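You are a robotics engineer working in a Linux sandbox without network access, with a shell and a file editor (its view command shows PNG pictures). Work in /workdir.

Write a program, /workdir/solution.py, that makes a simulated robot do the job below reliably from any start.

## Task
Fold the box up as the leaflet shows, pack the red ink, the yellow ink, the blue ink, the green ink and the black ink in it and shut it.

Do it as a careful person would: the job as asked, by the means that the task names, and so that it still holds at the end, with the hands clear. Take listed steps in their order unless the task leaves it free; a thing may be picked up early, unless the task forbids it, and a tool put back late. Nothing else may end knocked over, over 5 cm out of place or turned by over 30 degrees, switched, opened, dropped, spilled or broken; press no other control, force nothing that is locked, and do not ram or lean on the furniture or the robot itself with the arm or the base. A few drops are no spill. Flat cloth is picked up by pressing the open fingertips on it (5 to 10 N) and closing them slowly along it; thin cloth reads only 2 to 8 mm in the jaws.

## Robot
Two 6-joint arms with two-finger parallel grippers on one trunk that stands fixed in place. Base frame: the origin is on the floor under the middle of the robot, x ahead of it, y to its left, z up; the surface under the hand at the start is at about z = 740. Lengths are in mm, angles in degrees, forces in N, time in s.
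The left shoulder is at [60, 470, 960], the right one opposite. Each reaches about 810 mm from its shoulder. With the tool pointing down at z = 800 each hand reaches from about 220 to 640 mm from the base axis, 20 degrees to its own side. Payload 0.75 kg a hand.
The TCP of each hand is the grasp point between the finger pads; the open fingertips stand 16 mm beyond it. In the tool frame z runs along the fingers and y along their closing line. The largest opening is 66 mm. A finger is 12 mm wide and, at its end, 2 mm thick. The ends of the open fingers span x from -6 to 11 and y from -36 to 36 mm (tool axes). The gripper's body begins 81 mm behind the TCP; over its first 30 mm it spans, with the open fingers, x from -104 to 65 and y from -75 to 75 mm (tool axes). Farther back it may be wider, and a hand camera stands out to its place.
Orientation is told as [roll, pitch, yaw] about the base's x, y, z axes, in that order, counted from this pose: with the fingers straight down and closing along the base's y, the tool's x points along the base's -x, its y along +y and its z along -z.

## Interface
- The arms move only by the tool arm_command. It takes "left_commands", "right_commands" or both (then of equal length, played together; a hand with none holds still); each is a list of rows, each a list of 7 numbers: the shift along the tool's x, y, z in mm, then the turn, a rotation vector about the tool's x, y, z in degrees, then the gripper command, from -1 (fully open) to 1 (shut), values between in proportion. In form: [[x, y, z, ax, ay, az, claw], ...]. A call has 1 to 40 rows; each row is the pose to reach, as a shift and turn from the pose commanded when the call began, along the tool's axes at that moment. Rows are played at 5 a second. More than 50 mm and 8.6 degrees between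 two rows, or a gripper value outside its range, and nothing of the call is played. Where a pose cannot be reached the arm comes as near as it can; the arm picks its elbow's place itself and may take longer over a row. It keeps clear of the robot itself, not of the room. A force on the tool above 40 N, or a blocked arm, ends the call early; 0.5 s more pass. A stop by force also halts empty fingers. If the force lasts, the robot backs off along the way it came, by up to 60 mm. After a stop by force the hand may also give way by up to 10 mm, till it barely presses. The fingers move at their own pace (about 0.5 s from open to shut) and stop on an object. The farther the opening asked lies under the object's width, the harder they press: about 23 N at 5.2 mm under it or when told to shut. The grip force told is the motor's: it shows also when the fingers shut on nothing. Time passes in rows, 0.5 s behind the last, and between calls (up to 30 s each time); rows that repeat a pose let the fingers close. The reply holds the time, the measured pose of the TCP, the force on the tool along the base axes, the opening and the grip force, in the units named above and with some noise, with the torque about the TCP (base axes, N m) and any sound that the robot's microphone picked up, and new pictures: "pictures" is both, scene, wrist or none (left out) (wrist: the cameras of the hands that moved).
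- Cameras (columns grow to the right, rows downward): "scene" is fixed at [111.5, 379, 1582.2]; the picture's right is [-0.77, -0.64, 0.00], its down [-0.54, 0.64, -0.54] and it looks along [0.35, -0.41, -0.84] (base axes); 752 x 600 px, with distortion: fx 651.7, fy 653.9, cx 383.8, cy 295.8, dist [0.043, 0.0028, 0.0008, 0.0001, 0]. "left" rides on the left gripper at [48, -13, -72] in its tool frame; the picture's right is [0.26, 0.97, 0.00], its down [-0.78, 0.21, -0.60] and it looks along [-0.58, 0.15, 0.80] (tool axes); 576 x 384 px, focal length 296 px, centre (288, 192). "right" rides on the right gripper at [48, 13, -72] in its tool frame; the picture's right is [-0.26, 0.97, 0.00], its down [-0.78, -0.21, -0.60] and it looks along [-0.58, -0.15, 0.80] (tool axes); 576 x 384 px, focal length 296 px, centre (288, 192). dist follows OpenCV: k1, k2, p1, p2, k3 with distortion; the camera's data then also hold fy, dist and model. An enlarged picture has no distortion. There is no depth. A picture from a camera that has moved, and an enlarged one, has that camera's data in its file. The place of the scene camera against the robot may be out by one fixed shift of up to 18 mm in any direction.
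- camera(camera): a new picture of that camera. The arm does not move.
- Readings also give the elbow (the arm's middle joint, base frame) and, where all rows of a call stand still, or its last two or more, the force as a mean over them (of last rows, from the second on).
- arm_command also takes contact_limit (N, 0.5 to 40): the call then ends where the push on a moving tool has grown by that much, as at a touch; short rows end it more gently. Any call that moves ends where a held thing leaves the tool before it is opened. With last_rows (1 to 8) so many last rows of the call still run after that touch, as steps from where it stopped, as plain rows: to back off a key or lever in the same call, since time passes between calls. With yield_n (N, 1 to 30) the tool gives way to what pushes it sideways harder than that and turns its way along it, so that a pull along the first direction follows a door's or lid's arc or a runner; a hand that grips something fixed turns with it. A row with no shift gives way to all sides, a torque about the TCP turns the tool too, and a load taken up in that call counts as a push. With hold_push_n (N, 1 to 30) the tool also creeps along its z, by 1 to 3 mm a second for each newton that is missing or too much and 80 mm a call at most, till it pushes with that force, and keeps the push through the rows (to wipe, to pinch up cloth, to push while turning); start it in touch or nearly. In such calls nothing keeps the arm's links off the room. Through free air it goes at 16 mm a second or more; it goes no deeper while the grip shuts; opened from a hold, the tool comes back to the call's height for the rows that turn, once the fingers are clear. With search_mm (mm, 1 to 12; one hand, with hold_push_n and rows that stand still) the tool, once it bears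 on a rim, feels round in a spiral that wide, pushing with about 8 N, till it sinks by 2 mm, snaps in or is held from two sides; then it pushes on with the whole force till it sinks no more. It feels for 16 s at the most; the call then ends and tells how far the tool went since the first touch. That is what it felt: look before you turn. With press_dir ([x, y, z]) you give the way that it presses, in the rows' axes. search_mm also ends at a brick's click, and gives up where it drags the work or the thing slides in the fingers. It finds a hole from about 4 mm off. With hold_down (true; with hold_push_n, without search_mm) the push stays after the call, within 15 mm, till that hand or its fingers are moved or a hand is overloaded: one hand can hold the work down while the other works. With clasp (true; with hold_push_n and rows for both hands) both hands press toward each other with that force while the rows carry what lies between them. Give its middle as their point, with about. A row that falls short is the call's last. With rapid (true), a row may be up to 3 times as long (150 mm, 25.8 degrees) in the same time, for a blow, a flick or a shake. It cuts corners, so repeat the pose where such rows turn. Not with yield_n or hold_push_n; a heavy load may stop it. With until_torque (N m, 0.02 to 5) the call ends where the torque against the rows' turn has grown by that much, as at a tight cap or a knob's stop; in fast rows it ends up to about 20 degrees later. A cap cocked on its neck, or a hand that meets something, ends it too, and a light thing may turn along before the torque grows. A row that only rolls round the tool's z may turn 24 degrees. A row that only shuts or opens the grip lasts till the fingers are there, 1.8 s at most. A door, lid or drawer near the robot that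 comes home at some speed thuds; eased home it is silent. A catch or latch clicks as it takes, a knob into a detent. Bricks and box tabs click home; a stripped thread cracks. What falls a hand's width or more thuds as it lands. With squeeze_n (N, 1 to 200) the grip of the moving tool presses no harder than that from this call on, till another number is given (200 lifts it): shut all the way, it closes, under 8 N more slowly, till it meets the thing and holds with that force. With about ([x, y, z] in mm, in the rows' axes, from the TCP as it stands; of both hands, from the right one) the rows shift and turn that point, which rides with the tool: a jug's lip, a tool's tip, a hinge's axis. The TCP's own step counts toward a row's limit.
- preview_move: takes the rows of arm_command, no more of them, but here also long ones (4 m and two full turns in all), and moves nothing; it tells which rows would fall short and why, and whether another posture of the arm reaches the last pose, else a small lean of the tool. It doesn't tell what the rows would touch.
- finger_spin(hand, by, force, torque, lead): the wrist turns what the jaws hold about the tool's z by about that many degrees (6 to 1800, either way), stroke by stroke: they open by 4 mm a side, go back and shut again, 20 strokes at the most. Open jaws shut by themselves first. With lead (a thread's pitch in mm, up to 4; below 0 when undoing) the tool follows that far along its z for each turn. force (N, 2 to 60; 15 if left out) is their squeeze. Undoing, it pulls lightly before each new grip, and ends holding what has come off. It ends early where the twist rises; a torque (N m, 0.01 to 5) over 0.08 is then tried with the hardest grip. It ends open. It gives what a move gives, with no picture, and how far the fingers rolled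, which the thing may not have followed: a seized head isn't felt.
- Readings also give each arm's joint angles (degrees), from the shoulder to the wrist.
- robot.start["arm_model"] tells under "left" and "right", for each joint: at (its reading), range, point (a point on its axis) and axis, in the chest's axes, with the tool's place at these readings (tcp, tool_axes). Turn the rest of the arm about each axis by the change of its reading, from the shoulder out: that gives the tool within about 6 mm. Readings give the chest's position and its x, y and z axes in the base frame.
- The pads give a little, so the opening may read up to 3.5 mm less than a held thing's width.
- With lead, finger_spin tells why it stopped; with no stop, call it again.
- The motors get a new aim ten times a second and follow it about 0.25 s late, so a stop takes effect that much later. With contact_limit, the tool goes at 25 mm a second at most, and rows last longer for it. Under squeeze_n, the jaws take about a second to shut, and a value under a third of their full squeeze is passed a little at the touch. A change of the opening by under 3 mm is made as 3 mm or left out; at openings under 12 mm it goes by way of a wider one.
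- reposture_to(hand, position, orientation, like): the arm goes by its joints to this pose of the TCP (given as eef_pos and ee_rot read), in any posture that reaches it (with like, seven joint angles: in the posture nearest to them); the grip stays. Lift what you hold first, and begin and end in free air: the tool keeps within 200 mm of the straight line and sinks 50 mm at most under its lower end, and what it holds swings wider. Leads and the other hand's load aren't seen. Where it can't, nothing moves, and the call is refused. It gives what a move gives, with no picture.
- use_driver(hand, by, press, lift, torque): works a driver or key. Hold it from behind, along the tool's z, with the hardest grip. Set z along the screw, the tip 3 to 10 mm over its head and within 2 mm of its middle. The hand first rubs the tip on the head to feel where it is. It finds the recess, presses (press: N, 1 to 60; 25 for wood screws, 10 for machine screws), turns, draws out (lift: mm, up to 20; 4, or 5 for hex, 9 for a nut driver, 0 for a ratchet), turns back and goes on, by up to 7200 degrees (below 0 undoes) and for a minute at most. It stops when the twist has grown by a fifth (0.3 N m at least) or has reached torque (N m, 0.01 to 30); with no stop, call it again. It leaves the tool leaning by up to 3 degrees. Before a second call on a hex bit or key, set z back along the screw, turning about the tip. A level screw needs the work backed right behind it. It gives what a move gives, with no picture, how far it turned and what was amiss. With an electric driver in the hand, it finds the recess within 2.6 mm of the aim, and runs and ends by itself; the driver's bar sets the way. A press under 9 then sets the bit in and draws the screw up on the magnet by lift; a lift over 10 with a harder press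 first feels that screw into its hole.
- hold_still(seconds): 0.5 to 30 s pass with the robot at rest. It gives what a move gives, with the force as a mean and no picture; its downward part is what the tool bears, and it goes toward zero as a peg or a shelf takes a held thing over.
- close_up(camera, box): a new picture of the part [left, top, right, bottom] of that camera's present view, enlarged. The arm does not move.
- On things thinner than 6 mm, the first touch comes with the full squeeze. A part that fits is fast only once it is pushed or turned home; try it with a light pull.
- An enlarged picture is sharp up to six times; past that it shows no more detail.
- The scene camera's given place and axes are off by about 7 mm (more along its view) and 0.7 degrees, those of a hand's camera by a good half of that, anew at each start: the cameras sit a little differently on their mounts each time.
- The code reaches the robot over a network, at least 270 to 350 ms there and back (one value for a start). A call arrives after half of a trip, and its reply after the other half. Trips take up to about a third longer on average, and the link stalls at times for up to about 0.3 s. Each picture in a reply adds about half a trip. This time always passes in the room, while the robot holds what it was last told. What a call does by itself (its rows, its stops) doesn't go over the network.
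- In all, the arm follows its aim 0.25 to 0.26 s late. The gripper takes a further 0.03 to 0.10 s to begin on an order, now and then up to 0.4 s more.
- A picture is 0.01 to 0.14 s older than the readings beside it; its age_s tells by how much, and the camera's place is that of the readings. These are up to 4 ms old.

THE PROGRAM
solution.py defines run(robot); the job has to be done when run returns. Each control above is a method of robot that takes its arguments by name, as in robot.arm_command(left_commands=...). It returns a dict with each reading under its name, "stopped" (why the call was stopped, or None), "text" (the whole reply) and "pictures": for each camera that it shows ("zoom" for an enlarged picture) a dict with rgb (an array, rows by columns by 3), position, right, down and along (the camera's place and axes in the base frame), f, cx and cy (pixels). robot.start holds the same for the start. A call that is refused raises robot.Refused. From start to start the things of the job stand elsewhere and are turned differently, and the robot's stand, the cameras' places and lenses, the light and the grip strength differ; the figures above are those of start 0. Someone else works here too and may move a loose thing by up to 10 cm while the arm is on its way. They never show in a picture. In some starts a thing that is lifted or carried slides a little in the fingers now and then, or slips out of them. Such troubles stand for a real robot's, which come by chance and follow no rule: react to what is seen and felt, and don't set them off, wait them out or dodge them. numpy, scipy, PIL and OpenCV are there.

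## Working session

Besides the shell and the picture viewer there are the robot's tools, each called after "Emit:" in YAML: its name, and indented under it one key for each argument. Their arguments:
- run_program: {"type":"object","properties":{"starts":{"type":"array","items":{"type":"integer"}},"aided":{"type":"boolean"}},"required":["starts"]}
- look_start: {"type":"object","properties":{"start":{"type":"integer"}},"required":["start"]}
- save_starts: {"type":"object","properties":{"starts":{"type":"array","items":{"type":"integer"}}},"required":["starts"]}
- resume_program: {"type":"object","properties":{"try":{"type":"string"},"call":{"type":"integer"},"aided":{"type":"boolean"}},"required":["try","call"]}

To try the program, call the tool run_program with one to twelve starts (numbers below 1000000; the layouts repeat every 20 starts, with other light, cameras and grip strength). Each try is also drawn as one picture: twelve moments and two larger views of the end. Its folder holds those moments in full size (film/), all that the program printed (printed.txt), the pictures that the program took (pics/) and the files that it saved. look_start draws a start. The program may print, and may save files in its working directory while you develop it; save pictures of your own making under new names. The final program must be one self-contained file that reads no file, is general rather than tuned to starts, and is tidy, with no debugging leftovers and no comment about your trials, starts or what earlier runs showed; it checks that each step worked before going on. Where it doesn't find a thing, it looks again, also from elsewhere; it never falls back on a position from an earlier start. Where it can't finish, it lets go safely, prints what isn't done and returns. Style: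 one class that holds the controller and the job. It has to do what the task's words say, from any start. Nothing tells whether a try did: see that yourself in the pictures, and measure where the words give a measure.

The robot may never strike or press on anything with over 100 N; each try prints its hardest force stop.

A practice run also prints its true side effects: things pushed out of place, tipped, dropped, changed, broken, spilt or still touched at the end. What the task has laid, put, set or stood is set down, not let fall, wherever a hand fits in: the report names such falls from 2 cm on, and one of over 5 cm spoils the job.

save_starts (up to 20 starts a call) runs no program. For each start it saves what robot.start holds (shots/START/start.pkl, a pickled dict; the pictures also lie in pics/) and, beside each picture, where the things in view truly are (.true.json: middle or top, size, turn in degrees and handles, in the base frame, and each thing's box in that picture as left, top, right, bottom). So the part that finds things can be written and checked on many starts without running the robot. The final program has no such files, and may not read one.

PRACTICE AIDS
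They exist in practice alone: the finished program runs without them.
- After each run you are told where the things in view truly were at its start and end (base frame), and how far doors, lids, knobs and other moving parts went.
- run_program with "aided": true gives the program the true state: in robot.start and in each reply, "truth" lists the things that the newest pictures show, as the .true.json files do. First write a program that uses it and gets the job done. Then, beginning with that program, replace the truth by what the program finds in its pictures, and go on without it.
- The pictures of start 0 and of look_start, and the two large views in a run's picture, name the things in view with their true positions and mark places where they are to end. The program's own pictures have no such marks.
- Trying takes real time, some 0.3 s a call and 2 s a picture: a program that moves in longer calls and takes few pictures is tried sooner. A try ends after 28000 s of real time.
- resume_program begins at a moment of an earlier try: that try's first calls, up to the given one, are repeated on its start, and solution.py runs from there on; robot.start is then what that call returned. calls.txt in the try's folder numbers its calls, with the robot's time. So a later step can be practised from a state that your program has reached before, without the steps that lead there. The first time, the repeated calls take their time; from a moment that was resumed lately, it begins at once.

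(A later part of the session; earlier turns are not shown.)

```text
truly, at the start (base frame, mm): box middle [356.0, -140.0, 741.0], turned 168.0 degrees; red ink middle [507.0, 65.0, 750.0], turned 126.0 degrees; box inside top [356.0, -142.0, 743.0], turned 168.0 degrees; yellow ink middle [404.0, 86.0, 750.0], turned 109.0 degrees; blue ink middle [452.0, 201.0, 750.0], turned 168.0 degrees; green ink middle [271.0, 125.0, 750.0], turned 111.0 degrees; black ink middle [572.0, 141.0, 750.0], turned 136.0 degrees; box front wall middle [375.0, -47.0, 741.0], turned to -0.0 degrees (shut 90.0, open 0.0); box right side middle [243.0, -117.0, 741.0], turned to 0.0 degrees (shut 90.0, open 0.0); box wall top middle [381.0, -20.0, 741.0], turned to -0.0 degrees (shut 90.0, open 0.0); box back wall middle [336.0, -234.0, 741.0], turned to -0.0 degrees (shut 90.0, open 0.0); box right front ear middle [263.0, -22.0, 741.0], turned to -0.0 degrees (shut 90.0, open 0.0); box inner wall middle [386.0, 7.0, 741.0], turned to 0.0 degrees (shut 90.0, open 0.0); box left side middle [469.0, -164.0, 741.0], turned to 0.0 degrees (shut 90.0, open 0.0); box right back ear middle [224.0, -210.0, 741.0], turned to 0.0 degrees (shut 90.0, open 0.0); box left front ear middle [489.0, -68.0, 741.0], turned to -0.0 degrees (shut 90.0, open 0.0)
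truly, at the end (base frame, mm): box middle [363.0, -74.0, 741.0], turned -180.0 degrees; box inside top [363.0, -76.0, 743.0], turned -180.0 degrees; box back wall middle [364.0, -147.0, 766.0], turned to 87.4 degrees (shut 90.0, open 0.0); box right back ear middle [299.0, -143.0, 766.0], turned to 89.5 degrees (shut 90.0, open 0.0); box left back ear middle [429.0, -142.0, 766.0], turned to 89.5 degrees (shut 90.0, open 0.0); box lid middle [364.0, -81.0, 788.0], turned to 93.8 degrees (shut 90.0, open 0.0); box right lid wing middle [276.0, -80.0, 770.0], turned to 87.8 degrees (shut 90.0, open 0.0); box right side middle [272.0, -75.0, 766.0], turned to 89.4 degrees (shut 90.0, open 0.0); box left lid wing middle [451.0, -78.0, 770.0], turned to 87.8 degrees (shut 90.0, open 0.0); box left side middle [455.0, -74.0, 766.0], turned to 89.4 degrees (shut 90.0, open 0.0)
truly, parts that move: box front wall turns from 90 (shut) to 0 (open) degrees: -0 at the start, -0.1 to 90.5 on the way, 89.6 at the end; box right side turns from 90 (shut) to 0 (open) degrees: 0 at the start, 0 to 139.2 on the way, 89.4 at the end; box wall top turns from 90 (shut) to 0 (open) degrees: -0 at the start, -0.3 to 80.3 on the way, 76.6 at the end; box back wall turns from 90 (shut) to 0 (open) degrees: -0 at the start, -0.7 to 90.5 on the way, 87.4 at the end; box right front ear turns from 90 (shut) to 0 (open) degrees: -0 at the start, -9.7 to 139.6 on the way, 89.6 at the end; box inner wall turns from 90 (shut) to 0 (open) degrees: 0 at the start, -0.7 to 111.9 on the way, 102.3 at the end; box left side turns from 90 (shut) to 0 (open) degrees: 0 at the start, 0 to 138 on the way, 89.4 at the end; box right back ear turns from 90 (shut) to 0 (open) degrees: 0 at the start, -9.7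 to 142.1 on the way, 89.5 at the end
21 see q0.89 (365 -76 181)  e(2 -2 1)  | bw=31
   521 carry red left 8.2 [509.   65.8 747.1] [ 322.9 -105.   750.1] [ 0.3 -0.2 -0.9]
   525 inks red[510  65]e2 black[574 142]e3
   527 took [-143 -146    6] F [ 7 -6  4]  d(-1 2 -1) op41/27
   538 inks red[ 322 -106]e2
   541 see q0.88 (365 -78 181)  e(1 -0 1)  | 
   541 packed red 1.3952769519631623
== 541 t1095 pack the yellow ink
   541 carry yellow left 7.7 [403.8  86.1 747.1] [ 407.4 -105.1  750.1] [ 0.2 -0.5 -0.9]
   546 inks yellow[407  84]e0 black[576 142]e3
   548 took [ -42 -162    7] F [ 6 -5  4]  d(-1 0 -1) op41/27
   559 inks yellow[ 405 -103]e2
   562 see q0.91 (364 -77 181)  e(2 -1 1)  | 
   562 packed yellow 2.055126959782913
== 562 t1129 pack the blue ink
   562 carry blue left 8.4 [450.1 202.9 747.1] [321.4 -51.2 750.1] [ 0. -0. -1.]
   567 inks blue[453 202]e3 black[576 142]e3
   569 took [ -88 -280    7] F [-2  0  6]  d(-2 1 -1) op41/27
   580 inks red[ 322 -105]e2 blue[318 -50]e3
   583 see q0.90 (365 -76 181)  e(1 -2 1)  | 
   583 packed blue 3.6326766558524275
== 583 t1163 pack the green ink
   583 carry green right 5.4 [269.6 123.9 747.1] [406.4 -49.1 750.1] [-0.   0.3 -0.9]
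   589 inks green[272 126]e3
   591 took [  94 -204    5] F [0 1 4]  d(-1 2 -1) op41/27
   602 inks green[407 -51]e1 black[575 145]e5
   605 see q0.96 (366 -75 181)  e(1 -3 1)  | 
   605 packed green 2.962697355019408
== 605 t1205 pack the black ink
   605 carry black left 0.2 [574.6 144.5 747.1] [364.6 -76.4 750.1] [ 0.3 -0.2 -0.9]
   611 inks black[575 141]e2
   613 took [-208 -220    4] F [ 8 -7  4]  d(-1 3 -1) op41/27
   624 inks red[ 319 -109]e0 yellow[ 405 -103]e2 green[411 -48]e2 black[364 -78]e2
   627 see q0.89 (365 -77 181)  e(1 -1 1)  | 
   627 packed black 0.20617427987978237
== 627 t1246 shut the lid
   636 see q0.95 (365 -75 181)  e(1 -2 1)  | 
   639 up [-2 84 98] F [5 4 3] bw=90 lid=6 d(-1 2 -1) op60/0
   640 ajar [-1 52 52] F [5 3 5] wt=77 lid=62 fbe=90 d(-1 1 -1) op64/1
   644 see q0.89 (366 -77 181)  e(0 0 1)  | 
   645 at flap [  3 -73  93] F [ 6 -8  4] nbe=90 d(-0 -0 -1) op50/0
   646 bent [  2 -53  74] F [  6 -12   4] flap=119 lid=65 d(-0 -0 -1) op50/0
   647 tuck 70 [  1 -53  67] F [ 3 -6  4] bw=87 lid=73 d(-0 -0 -1) op50/0
   648 tuck 79 [  1 -55  56] F [-1 -1  3] lid=79 d(-0 -0 -1) op50/0
   649 off [   3 -103   86] F [-6  7 -6] flap=93 d(-1 -0 -1) op50/0
   650 down [-1 51 29] F [ 2  2 10] flap=87 lid=92 d(-1 -1 -1) op64/2
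   658 see q0.91 (365 -75 182) lid:98 e(1 -1 2)  | 
END t1326 670

start 68: the program ran to its end; ended at 1310 s after 673 calls; force stops 0; side effects: none; picture: runs/056_start68/film.png
truly, at the start (base frame, mm): box middle [389.0, -165.0, 741.0], turned -176.0 degrees; red ink middle [306.0, 88.0, 750.0], turned 9.0 degrees; box inside top [389.0, -166.0, 743.0], turned -176.0 degrees; yellow ink middle [335.0, 188.0, 750.0], turned -163.0 degrees; blue ink middle [508.0, 15.0, 750.0], turned -100.0 degrees; green ink middle [540.0, 88.0, 750.0], turned 174.0 degrees; black ink middle [483.0, 190.0, 750.0], turned -65.0 degrees; box inner wall middle [379.0, -15.0, 741.0], turned to 0.0 degrees (shut 90.0, open 0.0); box wall top middle [380.0, -42.0, 741.0], turned to -0.0 degrees (shut 90.0, open 0.0); box right front ear middle [267.0, -75.0, 741.0], turned to -0.0 degrees (shut 90.0, open 0.0); box front wall middle [382.0, -69.0, 741.0], turned to -0.0 degrees (shut 90.0, open 0.0); box right side middle [273.0, -173.0, 741.0], turned to 0.0 degrees (shut 90.0, open 0.0); box left front ear middle [497.0, -60.0, 741.0], turned to -0.0 degrees (shut 90.0, open 0.0); box right back ear middle [280.0, -268.0, 741.0], turned to 0.0 degrees (shut 90.0, open 0.0); box back wall middle [395.0, -260.0, 741.0], turned to -0.0 degrees (shut 90.0, open 0.0); box left side middle [504.0, -157.0, 741.0], turned to 0.0 degrees (shut 90.0, open 0.0)
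truly, at the end (base frame, mm): box middle [356.0, -81.0, 741.0], turned -179.0 degrees; box inside top [356.0, -82.0, 743.0], turned -179.0 degrees; box back wall middle [357.0, -153.0, 766.0], turned to 87.5 degrees (shut 90.0, open 0.0); box right back ear middle [293.0, -150.0, 766.0], turned to 89.4 degrees (shut 90.0, open 0.0); box left back ear middle [422.0, -148.0, 766.0], turned to 89.4 degrees (shut 90.0, open 0.0); box lid middle [357.0, -88.0, 787.0], turned to 94.4 degrees (shut 90.0, open 0.0); box right lid wing middle [269.0, -86.0, 769.0], turned to 87.8 degrees (shut 90.0, open 0.0); box right side middle [265.0, -82.0, 766.0], turned to 89.6 degrees (shut 90.0, open 0.0); box left lid wing middle [444.0, -84.0, 769.0], turned to 88.5 degrees (shut 90.0, open 0.0); box left side middle [448.0, -79.0, 766.0], turned to 89.6 degrees (shut 90.0, open 0.0)
truly, parts that move: box inner wall turns from 90 (shut) to 0 (open) degrees: 0 at the start, -0.1 to 109.1 on the way, 99.7 at the end; box wall top turns from 90 (shut) to 0 (open) degrees: -0 at the start, -0.3 to 91.8 on the way, 79.3 at the end; box right front ear turns from 90 (shut) to 0 (open) degrees: -0 at the start, -2.4 to 141.5 on the way, 89.6 at the end; box front wall turns from 90 (shut) to 0 (open) degrees: -0 at the start, -0.2 to 90.6 on the way, 89.5 at the end; box right side turns from 90 (shut) to 0 (open) degrees: 0 at the start, 0 to 135.6 on the way, 89.6 at the end; box left front ear turns from 90 (shut) to 0 (open) degrees: -0 at the start, -5.8 to 143.1 on the way, 89.6 at the end; box right back ear turns from 90 (shut) to 0 (open) degrees: 0 at the start, -2.4 to 144 on the way, 89.4 at the end; box back wall turns from 90 (shut) to 0 (open) degrees: -0 at the start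, -0.8 to 90.5 on the way, 87.5 at the end
 0) bw+7 | bw=28 fbe=84
   524 carry red left 8.2 [316.5  87.4 747.1] [ 324.6 -111.5  750.1] [ 0.2 -0.3 -0.9]
   528 inks red[317  87]e1 blue[560  18]e2
   530 took [  51 -169    4] F [ 4 -8  4]  d(-1 -3 -0) op40/34
   541 inks red[ 325 -113]e1
   544 see q0.88 (367 -82 180)  e(-0 2 0) bw+7 | 
   544 packed red 2.8538577731532957
== 544 t1077 pack the yellow ink
   544 carry yellow left 7.8 [345.4 188.2 747.1] [ 409.5 -110.1  750.1] [ 0.2 -0.5 -0.9]
   549 inks yellow[346 187]e0 blue[559  17]e3 green[554  86]e3
   551 took [  20 -265    8] F [ 5 -2  3]  d(0 -2 -0) op40/33
   562 inks yellow[ 409 -110]e1 blue[560  20]e3
   565 see q0.90 (367 -83 180)  e(0 3 0) bw+5 | 
   565 packed yellow 0.906129253860271
== 565 t1114 pack the blue ink
   565 carry blue right 1.0 [560.   20.  747.1] [324.5 -57.  750.1] [ 0.3  0.5 -0.8]
   571 inks blue[560  21]e4
   573 took [-192 -100    6] F [9 8 3]  d(-0 -3 -0) op41/33
   584 inks blue[324 -58]e1
   587 see q0.90 (367 -83 180)  e(0 3 0) bw+7 | 
   587 packed blue 1.2951766800314306
== 587 t1156 pack the green ink
   587 carry green left 2.5 [553.8  85.9 747.1] [409.  -56.2 750.1] [ 0.3 -0.2 -0.9]
   593 inks green[552  87]e1
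   595 took [-183 -168    3] F [ 12 -11   3]  d(-0 -3 -0) op41/33
   606 inks yellow[ 407 -111]e0 blue[323 -60]e1 green[408 -58]e1
   609 see q0.92 (367 -83 180)  e(1 3 0) bw+7 | 
   609 packed green 1.7294152174806825
== 609 t1196 pack the black ink
   609 carry black left 0.3 [493.4 190.1 747.1] [367.6 -84.2 750.1] [ 0.3 -0.2 -0.9]
   614 inks black[494 190]e1
   616 took [-127 -272    5] F [ 4 -3  2]  d(-1 -3 -0) op41/33
   627 inks red[ 325 -114]e1 yellow[ 408 -111]e1 green[415 -56]e0 black[367 -87]e1
   630 see q0.90 (367 -82 180)  e(1 3 0)  | 
   630 packed black 3.679664501225721
== 630 t1230 shut the lid
   639 see q0.92 (367 -83 180)  e(0 4 0) bw+6 | 
   642 up [  1  88 100] F [7 4 4] bw=88 lid=6 d(-0 -1 1) op60/0
   643 ajar [ 2 53 53] F [7 4 7] nbe=90 lid=61 fbe=90 d(-0 0 1) op64/1
   647 see q0.83 (367 -85 181)  e(0 1 -0)  | 
   648 at flap [ -1 -69  99] F [ 7 -8  3]  d(-0 -1 0) op50/0
   649 bent [  0 -50  78] F [  5 -11   3] flap=121 lid=64 d(-0 -1 0) op50/0
   650 tuck 70 [  0 -50  70] F [ 0 -2  4] lid=67 d(-0 -1 0) op50/0
   651 tuck 79 [  0 -53  56] F [0 0 3] lid=79 d(-0 -1 0) op50/0
   652 off [   2 -102   87] F [-6  7 -6] flap=92 d(-0 -1 -1) op50/0
   653 down [ 1 50 29] F [5 3 9] flap=86 lid=93 d(-0 -1 -1) op64/2
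   661 see q0.91 (368 -84 181) lid:91 e(-1 2 -0)  | 
END t1310 673

start 71: the program ran to its end; ended at 1272 s after 652 calls; force stops 0; side effects: none; picture: runs/056_start71/film.png
truly, at the start (base frame, mm): box middle [357.0, -140.0, 741.0], turned -172.0 degrees; red ink middle [418.0, 113.0, 750.0], turned 122.0 degrees; box inside top [357.0, -141.0, 743.0], turned -172.0 degrees; yellow ink middle [327.0, 200.0, 750.0], turned 66.0 degrees; blue ink middle [513.0, 68.0, 750.0], turned 91.0 degrees; green ink middle [402.0, 196.0, 750.0], turned -58.0 degrees; black ink middle [572.0, 154.0, 750.0], turned 37.0 degrees; box right front ear middle [229.0, -59.0, 741.0], turned to -0.0 degrees (shut 90.0, open 0.0); box front wall middle [343.0, -45.0, 741.0], turned to -0.0 degrees (shut 90.0, open 0.0); box right side middle [242.0, -156.0, 741.0], turned to 0.0 degrees (shut 90.0, open 0.0); box wall top middle [339.0, -18.0, 741.0], turned to -0.0 degrees (shut 90.0, open 0.0); box inner wall middle [335.0, 9.0, 741.0], turned to 0.0 degrees (shut 90.0, open 0.0); box right back ear middle [256.0, -250.0, 741.0], turned to 0.0 degrees (shut 90.0, open 0.0); box back wall middle [370.0, -234.0, 741.0], turned to -0.0 degrees (shut 90.0, open 0.0); box left front ear middle [457.0, -27.0, 741.0], turned to -0.0 degrees (shut 90.0, open 0.0); box left side middle [471.0, -123.0, 741.0], turned to 0.0 degrees (shut 90.0, open 0.0)
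truly, at the end (base frame, mm): box middle [368.0, -72.0, 741.0], turned -178.0 degrees; box inside top [368.0, -74.0, 743.0], turned -178.0 degrees; box back wall middle [370.0, -145.0, 766.0], turned to 87.5 degrees (shut 90.0, open 0.0); box right back ear middle [305.0, -143.0, 766.0], turned to 89.4 degrees (shut 90.0, open 0.0); box left back ear middle [435.0, -139.0, 766.0], turned to 89.4 degrees (shut 90.0, open 0.0); box lid middle [368.0, -80.0, 787.0], turned to 94.4 degrees (shut 90.0, open 0.0); box right lid wing middle [281.0, -80.0, 769.0], turned to 87.8 degrees (shut 90.0, open 0.0); box right side middle [276.0, -75.0, 766.0], turned to 89.6 degrees (shut 90.0, open 0.0)
truly, parts that move: box right front ear turns from 90 (shut) to 0 (open) degrees: -0 at the start, -6.4 to 142.1 on the way, 89.6 at the end; box front wall turns from 90 (shut) to 0 (open) degrees: -0 at the start, -0.1 to 90.5 on the way, 89.5 at the end; box right side turns from 90 (shut) to 0 (open) degrees: 0 at the start, 0 to 137.6 on the way, 89.6 at the end; box wall top turns from 90 (shut) to 0 (open) degrees: -0 at the start, -0.3 to 88.3 on the way, 77.8 at the end; box inner wall turns from 90 (shut) to 0 (open) degrees: 0 at the start, 0 to 110.8 on the way, 101.1 at the end; box right back ear turns from 90 (shut) to 0 (open) degrees: 0 at the start, -6.4 to 142.3 on the way, 89.4 at the end; box back wall turns from 90 (shut) to 0 (open) degrees: -0 at the start, -0.7 to 90.5 on the way, 87.5 at the end; box left front ear turns from 90 (shut) to 0 (open) degrees: -0 at the start, -5.8 to 143.6 on the way, 89.6 at the end

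   505 carry red left 8.2 [418.8 115.4 746.9] [ 325.2 -106.7  749.9] [ 0.2 -0.2 -0.9]
   509 inks red[418 116]e2 blue[513  72]e2
   511 took [ -49 -195    6] F [ 3 -1  4]  d(-1 1 -1) op40/33
   522 inks red[ 325 -109]e2
   525 see q0.94 (367 -78 181)  e(1 -1 1)  | 
   525 packed red 2.3768547314161586
== 525 t1048 pack the yellow ink
   525 carry yellow left 7.6 [327.8 202.7 746.9] [ 409.7 -106.2  749.9] [ 0.1 -0.5 -0.9]
   530 inks yellow[327 203]e2 green[402 199]e2
   532 took [  38 -280    8] F [ 4 -3  5]  d(-1 1 -1) op40/33
   543 inks yellow[ 410 -108]e1
   546 see q0.98 (367 -78 181)  e(1 -1 1)  | 
   546 packed yellow 2.2737766292289585
== 546 t1086 pack the blue ink
   546 carry blue left 8.0 [513.1  71.6 746.9] [324.6 -52.3 749.9] [ 0.1 -0.1 -1. ]
   551 inks blue[514  71]e2 black[572 158]e3
   553 took [-145 -151    6] F [ 3 -2  5]  d(-1 1 -1) op40/33
   564 inks red[ 325 -109]e1 blue[325 -54]e1
   567 see q0.95 (367 -79 181)  e(1 -0 1)  | 
   567 packed blue 0.9499402187525465
== 567 t1120 pack the green ink
   567 carry green left -0.5 [402.  198.7 746.9] [409.1 -52.  749.9] [ 0.2 -0.3 -0.9]
   572 inks green[402 199]e2 black[572 159]e3
   574 took [ -34 -277    7] F [0 0 6]  d(-1 0 -1) op40/34
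   585 inks red[ 327 -105]e0 yellow[ 411 -102]e0 green[409 -53]e1
   588 see q0.97 (369 -72 182)  e(-0 -1 -0)  | 
   588 packed green 8.739174878731644
== 588 t1153 pack the black ink
   588 carry black left 0.4 [571.7 158.5 746.9] [368.  -71.1 749.9] [ 0.3 -0.2 -0.9]
   593 inks black[572 159]e4
   595 took [-210 -226    5] F [ 6 -3  4]  d(0 1 0) op41/33
   606 inks yellow[ 412 -103]e1 blue[327 -48]e1 green[410 -53]e1 black[370 -71]e2
   609 see q0.97 (369 -72 182)  e(0 -1 -0)  | 
   609 packed black 3.3504867458604783
== 609 t1187 shut the lid
   618 see q0.94 (369 -72 182)  e(0 -1 -0)  | 
   621 up [ -1  86 100] F [7 5 3] bw=89 lid=6 d(-0 1 0) op60/0
   622 ajar [ 0 53 53] F [6 5 5] lid=62 fbe=90 d(-0 1 0) op64/1
   626 see q0.90 (369 -73 182)  e(-1 0 0)  | 
   627 at flap [  0 -72  94] F [ 5 -6  4] nbe=90 d(1 -0 -0) op50/0
   628 bent [  0 -52  75] F [  5 -10   4] flap=119 lid=66 d(-0 0 -0) op50/0
   629 tuck 70 [ -1 -51  69] F [ 0 -2  4] flap=122 lid=70 d(-0 0 -0) op50/0
   630 tuck 79 [  0 -56  56] F [-1  0  2] bw=86 flap=114 lid=81 d(-0 0 -0) op50/0
   631 off [   0 -104   86] F [-6  7 -6] flap=92 d(-0 0 -0) op50/0
   632 down [ 0 51 29] F [0 3 8] flap=86 lid=94 d(-0 -1 -0) op64/2
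   640 see q0.91 (369 -70 182) lid:90 e(1 1 -0)  | 
END t1272 652

start 72: the program ran to its end; ended at 1404 s after 699 calls; force stops 0; side effects: none; picture: runs/056_start72/film.png
truly, at the start (base frame, mm): box middle [410.0, -173.0, 741.0], turned 166.0 degrees; red ink middle [271.0, 24.0, 750.0], turned -178.0 degrees; box inside top [409.0, -174.0, 743.0], turned 166.0 degrees; yellow ink middle [565.0, 95.0, 750.0], turned -107.0 degrees; blue ink middle [279.0, 118.0, 750.0], turned 151.0 degrees; green ink middle [289.0, 195.0, 750.0], turned -119.0 degrees; black ink middle [390.0, 164.0, 750.0], turned -66.0 degrees; box right front ear middle [321.0, -50.0, 741.0], turned to -0.0 degrees (shut 90.0, open 0.0); box right side middle [298.0, -144.0, 741.0], turned to 0.0 degrees (shut 90.0, open 0.0); box front wall middle [433.0, -80.0, 741.0], turned to -0.0 degrees (shut 90.0, open 0.0); box wall top middle [440.0, -53.0, 741.0], turned to -0.0 degrees (shut 90.0, open 0.0); box inner wall middle [446.0, -27.0, 741.0], turned to 0.0 degrees (shut 90.0, open 0.0); box right back ear middle [275.0, -237.0, 741.0], turned to 0.0 degrees (shut 90.0, open 0.0); box back wall middle [386.0, -266.0, 741.0], turned to -0.0 degrees (shut 90.0, open 0.0); box left front ear middle [546.0, -106.0, 741.0], turned to -0.0 degrees (shut 90.0, open 0.0); box left side middle [522.0, -201.0, 741.0], turned to 0.0 degrees (shut 90.0, open 0.0)
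truly, at the end (base frame, mm): box middle [369.0, -79.0, 741.0], turned -179.0 degrees; box inside top [369.0, -80.0, 743.0], turned -179.0 degrees; box back wall middle [370.0, -151.0, 766.0], turned to 87.5 degrees (shut 90.0, open 0.0); box right back ear middle [305.0, -148.0, 766.0], turned to 89.5 degrees (shut 90.0, open 0.0); box left back ear middle [434.0, -146.0, 766.0], turned to 89.5 degrees (shut 90.0, open 0.0); box lid middle [369.0, -86.0, 787.0], turned to 94.6 degrees (shut 90.0, open 0.0); box right lid wing middle [281.0, -84.0, 769.0], turned to 87.8 degrees (shut 90.0, open 0.0); box right side middle [277.0, -80.0, 766.0], turned to 89.6 degrees (shut 90.0, open 0.0); box left lid wing middle [456.0, -82.0, 769.0], turned to 88.6 degrees (shut 90.0, open 0.0); box left side middle [461.0, -77.0, 766.0], turned to 89.6 degrees (shut 90.0, open 0.0)
truly, parts that move: box right front ear turns from 90 (shut) to 0 (open) degrees: -0 at the start, -2.5 to 141 on the way, 89.6 at the end; box right side turns from 90 (shut) to 0 (open) degrees: 0 at the start, 0 to 135.7 on the way, 89.6 at the end; box front wall turns from 90 (shut) to 0 (open) degrees: -0 at the start, -0.3 to 90.5 on the way, 89.5 at the end; box wall top turns from 90 (shut) to 0 (open) degrees: -0 at the start, -0.3 to 94.4 on the way, 80.6 at the end; box inner wall turns from 90 (shut) to 0 (open) degrees: 0 at the start, 0 to 108.9 on the way, 98.5 at the end; box right back ear turns from 90 (shut) to 0 (open) degrees: 0 at the start, -2.5 to 142.7 on the way, 89.5 at the end; box back wall turns from 90 (shut) to 0 (open) degrees: -0 at the start, -0.8 to 90.5 on the way, 87.5 at the end; box left front ear turns from 90 (shut) to 0 (open) degrees: -0 at the start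, -6.7 to 143.1 on the way, 89.6 at the end
  550 see q0.87 (369 -80 181)  e(1 1 1)  | bw=29
   550 carry red left 8.2 [316.9  55.6 747. ] [ 326.8 -108.7  750. ] [ 0.2 -0.3 -0.9]
   554 inks red[317  55]e2
   556 took [  52 -133    7] F [-2  3  6]  d(-1 -0 -1) op41/27
   567 inks red[ 328 -109]e1
   570 see q0.88 (368 -81 181)  e(1 1 1)  | 
   570 packed red 1.7097010722661228
== 570 t1163 pack the yellow ink
   570 carry yellow left 7.8 [565.2  96.6 747. ] [ 411.1 -108.4  750. ] [ 0.4 -0.3 -0.9]
   575 inks yellow[566  97]e2
   577 took [-198 -177    6] F [ 4 -3  3]  d(-1 -1 -1) op41/27
   588 inks yellow[ 412 -110]e1
   591 see q0.96 (368 -79 181)  e(1 -0 1)  | 
   591 packed yellow 2.8575658536200796
== 591 t1198 pack the blue ink
   591 carry blue left 7.9 [277.9 117.4 747. ] [325.7 -53.7 750. ] [ 0.1 -0.1 -1. ]
   596 inks red[ 328 -108]e1 blue[279 116]e2 black[390 163]e2
   598 took [  90 -195    6] F [0 0 6]  d(-1 0 -1) op40/26
   609 inks red[ 328 -109]e2 blue[325 -54]e2
   612 see q0.94 (368 -80 181)  e(1 1 1)  | 
   612 packed blue 1.0650122928651091
== 612 t1233 pack the green ink
   612 carry green right -0.1 [287.2 195.1 747. ] [410.3 -53.6 750. ] [ 0.1  0.6 -0.8]
   618 inks green[289 195]e2 black[393 165]e2
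   620 took [  80 -275    5] F [ 5 13  4]  d(-1 -1 -1) op41/27
   631 inks yellow[ 413 -108]e2 green[412 -56]e2
   634 see q0.93 (368 -80 181)  e(1 0 1)  | 
   634 packed green 3.3440077087141824
== 634 t1278 pack the black ink
   634 carry black left 0.2 [393.  164.9 747. ] [369.3 -80.8 750. ] [ 0.3 -0.2 -0.9]
   640 inks black[390 163]e1
   642 took [ -21 -243    5] F [ 3 -5  4]  d(-1 -0 -1) op41/27
   653 inks red[ 323 -112]e1 yellow[ 412 -110]e0 green[418 -54]e1 black[370 -82]e1
   656 see q0.95 (368 -79 181)  e(1 0 1)  | 
   656 packed black 1.6957711025047701
== 656 t1318 shut the lid
   665 see q0.95 (368 -79 181)  e(1 -0 1)  | 
   668 up [ 0 87 98] F [7 5 2] bw=89 lid=6 d(-1 0 -1) op60/0
   669 ajar [ 1 54 52] F [7 3 7] lid=62 fbe=90 d(-1 0 -1) op64/2
   673 see q0.87 (369 -81 181)  e(0 2 1)  | 
   674 at flap [  2 -71  92] F [ 6 -8  4] nbe=90 d(-0 -2 -1) op50/0
   675 bent [  1 -51  72] F [  5 -11   4] flap=121 lid=65 d(-0 -2 -1) op50/0
   676 tuck 70 [  0 -51  68] F [ 0 -3  2] lid=73 d(-0 -2 -1) op50/0
   677 tuck 79 [  0 -55  55] F [-2 -1  2] bw=87 lid=81 d(-0 -2 -1) op50/0
   678 off [   2 -102   87] F [-6  7 -6] flap=92 d(-1 -2 -1) op50/0
   679 down [ 2 51 29] F [5 2 9] flap=86 lid=94 d(-1 -2 -1) op64/3
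   687 see q0.92 (370 -79 181) lid:90 e(1 0 0)  | 
END t1404 699

start 74: the program ran to its end; ended at 1552 s after 816 calls; force stops 0; side effects: none; picture: runs/056_start74/film.png
truly, at the start (base frame, mm): box middle [419.0, -255.0, 741.0], turned 160.0 degrees; red ink middle [440.0, 166.0, 750.0], turned 45.0 degrees; box inside top [419.0, -256.0, 743.0], turned 160.0 degrees; yellow ink middle [312.0, 152.0, 750.0], turned -12.0 degrees; blue ink middle [446.0, 59.0, 750.0], turned 54.0 degrees; green ink middle [593.0, 135.0, 750.0], turned 21.0 degrees; black ink middle [333.0, 57.0, 750.0], turned 27.0 degrees; box right front ear middle [345.0, -123.0, 741.0], turned to -0.0 degrees (shut 90.0, open 0.0); box front wall middle [452.0, -165.0, 741.0], turned to -0.0 degrees (shut 90.0, open 0.0); box wall top middle [462.0, -139.0, 741.0], turned to -0.0 degrees (shut 90.0, open 0.0); box inner wall middle [471.0, -114.0, 741.0], turned to -0.0 degrees (shut 90.0, open 0.0); box right side middle [311.0, -215.0, 741.0], turned to 0.0 degrees (shut 90.0, open 0.0); box left front ear middle [561.0, -203.0, 741.0], turned to -0.0 degrees (shut 90.0, open 0.0); box right back ear middle [278.0, -304.0, 741.0], turned to 0.0 degrees (shut 90.0, open 0.0); box back wall middle [386.0, -345.0, 741.0], turned to -0.0 degrees (shut 90.0, open 0.0); box left side middle [528.0, -295.0, 741.0], turned to 0.0 degrees (shut 90.0, open 0.0)
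truly, at the end (base frame, mm): box middle [368.0, -77.0, 741.0], turned -179.0 degrees; red ink middle [324.0, -105.0, 753.0], turned -12.0 degrees; box inside top [368.0, -79.0, 743.0], turned -179.0 degrees; yellow ink middle [409.0, -105.0, 753.0], turned 31.0 degrees; blue ink middle [324.0, -51.0, 753.0], turned 7.0 degrees; green ink middle [593.0, 135.0, 750.0], turned 21.0 degrees; black ink middle [333.0, 57.0, 750.0], turned 27.0 degrees; box lid flap middle [370.0, -305.0, 846.0], turned to 71.6 degrees (shut 90.0, open 0.0); box right lid wing middle [281.0, -245.0, 813.0], turned to 86.0 degrees (shut 90.0, open 0.0); box lid middle [370.0, -250.0, 795.0], turned to 0.1 degrees (shut 90.0, open 0.0); box left lid wing middle [457.0, -243.0, 813.0], turned to 88.1 degrees (shut 90.0, open 0.0); box back wall middle [369.0, -170.0, 753.0], turned to 27.9 degrees (shut 90.0, open 0.0); box right back ear middle [304.0, -149.0, 766.0], turned to 83.9 degrees (shut 90.0, open 0.0); box left back ear middle [434.0, -148.0, 766.0], turned to 83.5 degrees (shut 90.0, open 0.0); box right side middle [276.0, -78.0, 766.0], turned to 88.8 degrees (shut 90.0, open 0.0)
truly, parts that move: box right front ear turns from 90 (shut) to 0 (open) degrees: -0 at the start, -20.5 to 140.8 on the way, 89.6 at the end; box front wall turns from 90 (shut) to 0 (open) degrees: -0 at the start, -0.2 to 90.5 on the way, 89.5 at the end; box wall top turns from 90 (shut) to 0 (open) degrees: -0 at the start, -0.3 to 90.6 on the way, 79.2 at the end; box inner wall turns from 90 (shut) to 0 (open) degrees: -0 at the start, -0 to 108.7 on the way, 99.8 at the end; box right side turns from 90 (shut) to 0 (open) degrees: 0 at the start, 0 to 143.6 on the way, 88.8 at the end; box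 left front ear turns from 90 (shut) to 0 (open) degrees: -0 at the start, -6.2 to 143.4 on the way, 89.6 at the end; box right back ear turns from 90 (shut) to 0 (open) degrees: 0 at the start, -20.8 to 142.1 on the way, 83.9 at the end; box back wall turns from 90 (shut) to 0 (open) degrees: -0 at the start, -0.6 to 28.3 on the way, 27.9 at the end
 52 -230    6] F [ 2 -4  5]  d(-1 -0 0) op41/22
   674 inks yellow[ 408 -106]e1
   677 see q0.96 (365 -78 181)  e(0 -0 -0)  | 
   677 packed yellow 0.5763940708062135
== 677 t1297 pack the blue ink
   677 carry blue left 8.5 [444.3  60.4 746.9] [322.5 -52.  749.9] [ 0. -0. -1.]
   682 inks blue[444  58]e1
   684 took [ -80 -133    6] F [ 7 -9  4]  d(-0 0 0) op41/22
   695 inks red[ 322 -106]e0 blue[322 -51]e1
   698 see q0.94 (365 -78 181)  e(0 -0 -0)  | 
   698 packed blue 0.900923828233077
== 698 t1331 pack the green ink
Trying to pack the green ink: no hand reaches the green ink
== 698 t1331 find the box again
   714 see q0.90 (365 -78 181) bw:27 lid:1 flap:71 nbe:82 nW:86 fbe:81 fW:88 e(0 0 -0)  | 
   716 inks red[ 321 -105]e1 yellow[ 406 -104]e2 blue[321 -51]e1 green[592 137]e3 black[330  58]e2
== 716 t1359 pack the green ink
Trying to pack the green ink: no hand reaches the green ink
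== 716 t1359 find the box again
   732 see q0.91 (365 -78 181) bw:27 lid:1 flap:72 nbe:82 nW:86 fbe:81 fW:88 e(0 -0 -0)  | 
   734 inks red[ 321 -104]e2 yellow[ 406 -104]e2 blue[322 -50]e2 green[592 137]e3 black[330  58]e2
== 734 t1393 pack the green ink
Trying to pack the green ink: no hand reaches the green ink
== 734 t1393 find the box again
   750 see q0.91 (365 -78 181) bw:27 lid:1 flap:72 nbe:82 nW:86 fbe:81 fW:88 e(0 -0 -0)  | 
   752 inks red[ 321 -104]e2 yellow[ 406 -104]e2 blue[321 -50]e2 green[593 137]e4 black[330  58]e2
== 752 t1427 pack the green ink
Trying to pack the green ink: no hand reaches the green ink
== 752 t1427 find the box again
   768 see q0.91 (365 -78 181) bw:27 lid:1 flap:72 nbe:83 nW:86 fbe:81 fW:88 e(0 0 -0)  | 
   770 inks red[ 321 -105]e1 yellow[ 406 -104]e2 blue[321 -51]e1 green[592 137]e3 black[330  57]e1
== 770 t1461 pack the green ink
Trying to pack the green ink: no hand reaches the green ink
== 770 t1461 find the box again
   786 see q0.91 (365 -78 181) bw:27 lid:1 flap:72 nbe:83 nW:86 fbe:81 fW:88 e(1 0 -0)  | 
   788 inks red[ 321 -105]e1 yellow[ 406 -104]e2 blue[321 -51]e1 green[592 137]e3 black[330  57]e1
== 788 t1494 pack the green ink
Trying to pack the green ink: no hand reaches the green ink
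== 788 t1494 find the box again
   804 see q0.91 (365 -78 181) bw:27 lid:1 flap:72 nbe:83 nW:86 fbe:82 fW:88 e(1 0 -0)  | 
   806 inks red[ 321 -105]e1 yellow[ 406 -104]e2 blue[322 -50]e1 green[592 137]e3 black[330  58]e2
Stopped: could not pack the green ink. Not done: pack the green ink; pack the black ink; shut the lid.
END t1552 816

start 78: the program ran to its end; ended at 1328 s after 720 calls; force stops 8, the hardest at 40 N; side effects: none; picture: runs/056_start78/film.png
truly, at the start (base frame, mm): box middle [467.0, -172.0, 741.0], turned -176.0 degrees; red ink middle [310.0, 20.0, 750.0], turned 36.0 degrees; box inside top [467.0, -174.0, 743.0], turned -176.0 degrees; yellow ink middle [587.0, 37.0, 750.0], turned -153.0 degrees; blue ink middle [462.0, 80.0, 750.0], turned -41.0 degrees; green ink middle [410.0, 166.0, 750.0], turned 78.0 degrees; black ink middle [319.0, 94.0, 750.0], turned 93.0 degrees; box right front ear middle [346.0, -82.0, 741.0], turned to -0.0 degrees (shut 90.0, open 0.0); box right side middle [352.0, -180.0, 741.0], turned to 0.0 degrees (shut 90.0, open 0.0); box front wall middle [461.0, -77.0, 741.0], turned to -0.0 degrees (shut 90.0, open 0.0); box wall top middle [459.0, -49.0, 741.0], turned to -0.0 degrees (shut 90.0, open 0.0); box right back ear middle [358.0, -275.0, 741.0], turned to 0.0 degrees (shut 90.0, open 0.0); box inner wall middle [458.0, -22.0, 741.0], turned to 0.0 degrees (shut 90.0, open 0.0); box back wall middle [474.0, -268.0, 741.0], turned to -0.0 degrees (shut 90.0, open 0.0); box right lid wing middle [375.0, -368.0, 741.0], turned to 0.0 degrees (shut 90.0, open 0.0); box left front ear middle [576.0, -67.0, 741.0], turned to -0.0 degrees (shut 90.0, open 0.0)
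truly, at the end (base frame, mm): box middle [347.0, -104.0, 741.0], turned -180.0 degrees; red ink middle [382.0, 58.0, 750.0], turned 45.0 degrees; box inside top [347.0, -106.0, 743.0], turned -180.0 degrees; yellow ink middle [587.0, 37.0, 750.0], turned -153.0 degrees; blue ink middle [462.0, 80.0, 750.0], turned -41.0 degrees; green ink middle [410.0, 166.0, 750.0], turned 78.0 degrees; black ink middle [319.0, 94.0, 750.0], turned 93.0 degrees; box lid flap middle [349.0, -377.0, 742.0], turned to 0.3 degrees (shut 90.0, open 0.0); box lid middle [349.0, -291.0, 742.0], turned to -0.1 degrees (shut 90.0, open 0.0); box right lid wing middle [244.0, -294.0, 742.0], turned to 0.7 degrees (shut 90.0, open 0.0); box left lid wing middle [454.0, -293.0, 742.0], turned to 0.6 degrees (shut 90.0, open 0.0); box right back ear middle [278.0, -177.0, 770.0], turned to 81.4 degrees (shut 90.0, open 0.0); box back wall middle [348.0, -200.0, 742.0], turned to 0.0 degrees (shut 90.0, open 0.0); box left back ear middle [416.0, -175.0, 769.0], turned to 82.8 degrees (shut 90.0, open 0.0); box right side middle [251.0, -105.0, 765.0], turned to 78.7 degrees (shut 90.0, open 0.0); box left side middle [442.0, -104.0, 765.0], turned to 81.8 degrees (shut 90.0, open 0.0)
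truly, parts that move: box right front ear turns from 90 (shut) to 0 (open) degrees: -0 at the start, -0.2 to 142.6 on the way, 84 at the end; box right side turns from 90 (shut) to 0 (open) degrees: 0 at the start, 0 to 132.4 on the way, 78.7 at the end; box front wall turns from 90 (shut) to 0 (open) degrees: -0 at the start, -0.7 to 91.3 on the way, 52.2 at the end; box wall top turns from 90 (shut) to 0 (open) degrees: -0 at the start, -0.3 to 95.4 on the way, 34.5 at the end; box right back ear turns from 90 (shut) to 0 (open) degrees: 0 at the start, 0 to 141.1 on the way, 81.4 at the end; box inner wall turns from 90 (shut) to 0 (open) degrees: 0 at the start, -0.8 to 118.1 on the way, 68.4 at the end; box back wall turns from 90 (shut) to 0 (open) degrees: -0 at the start, -0.5 to 2.5 on the way, 0 at the end; box right lid wing turns from 90 (shut) to 0 (open) degrees: 0 at the start, 0 to 1 on the way, 0.7 at the end
ns=92 fw=85 d(-0 1 0) op41/3
   ! 612 ['stopped in row 6 (left hand): the force on the tool passed its limit at 40 N (the readings are from after the ']
   616 pinched [ 46 -74  55] F [ 3 -6 10] nfe=95 ns=84 wt=48 iw=57 d(-4 19 0) op3/2
   618 wiped 10 [ 46 -68  54] F [ 3  1 38] nfe=103 fw=89 wt=64 iw=35 fs=86 d(-4 19 0) op2/0
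   ! 619 ['stopped in row 1 (left hand): the force on the tool passed its limit at 40 N (the readings are from after the ']
   623 pinched [ 46 -71  55] F [ 2 -4 11] nfe=89 fw=86 wt=52 iw=54 d(-4 19 0) op2/1
   625 wiped 10 [ 46 -67  51] F [ 1  4 34] ns=90 wt=94 fs=90 d(-4 19 0) op1/0
   ! 627 ['stopped (left hand): the force on the tool passed its limit at 40 N (the readings are from after the stop); th']
   627 wiped 16 [ 46 -66  52] F [-1  3  5] fw=89 wt=82 d(-4 19 0) op2/1
   629 wiped 22 [ 46 -66  53] F [-4  9  9] wt=80 d(-4 19 0) op2/0
   633 pinched [ 45 -53 103] F [-1  2 -3] nfe=84 ns=79 fw=52 wt=52 fs=82 d(-4 19 0) op2/0
   635 wiped 10 [ 45 -62  68] F [  5 -11   1]  d(-4 19 0) op2/0
   637 wiped 16 [ 45 -63  64] F [ 1 -1  5] iw=57 d(-4 19 0) op3/0
   639 wiped 22 [ 45 -63  60] F [0 1 8] ns=82 wt=48 iw=64 d(-4 19 0) op3/1
   650 VISION q0.81 (345 -119 181) fw:50 wt:107 iw:0 e(0 -3 -0) wt+60 iw-64 | 
== 650 t1202 roll the front wall in till it clicks
Trying to roll the front wall in till it clicks: the left hand has not arrived
== 653 t1213 find the box again
   671 VISION q0.76 (346 -121 181) fw:49 wt:88 ns:82 nfe:90 nbe:82 fs:83 ffe:92 fbe:83 e(-0 -1 -0) wt+40 iw-64 ffe+9 | 
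   673 inks yellow[587  34]e2
== 673 t1242 roll the front wall in till it clicks
   680 VISION q0.83 (346 -121 181)  e(-0 -1 -0) wt+45 iw-64 ffe+12 | 
   690 VISION q0.82 (342 -103 181)  e(-0 -2 -0) wt+47 iw-64 ffe+12 | 
   692 rolled [ 48 -63  43] F [  8 -12  22] nfe=117 ns=92 fw=79 wt=38 iw=77 fs=89 d(0 2 0) op42/5
   ! 694 ['stopped in row 7 (left hand): the force on the tool passed its limit at 40 N (the readings are from after the ']
   698 pinched [ 48 -62  45] F [ 4 -8  3] nfe=110 fw=91 wt=10 iw=107 ffe=96 fs=83 d(-4 6 -1) op24/33
   708 VISION q0.84 (346 -107 180) fw:49 wt:89 iw:0 e(-1 -1 -0) wt+55 iw-68 | nfe=84 ns=79 fw=52 wt=34 iw=68
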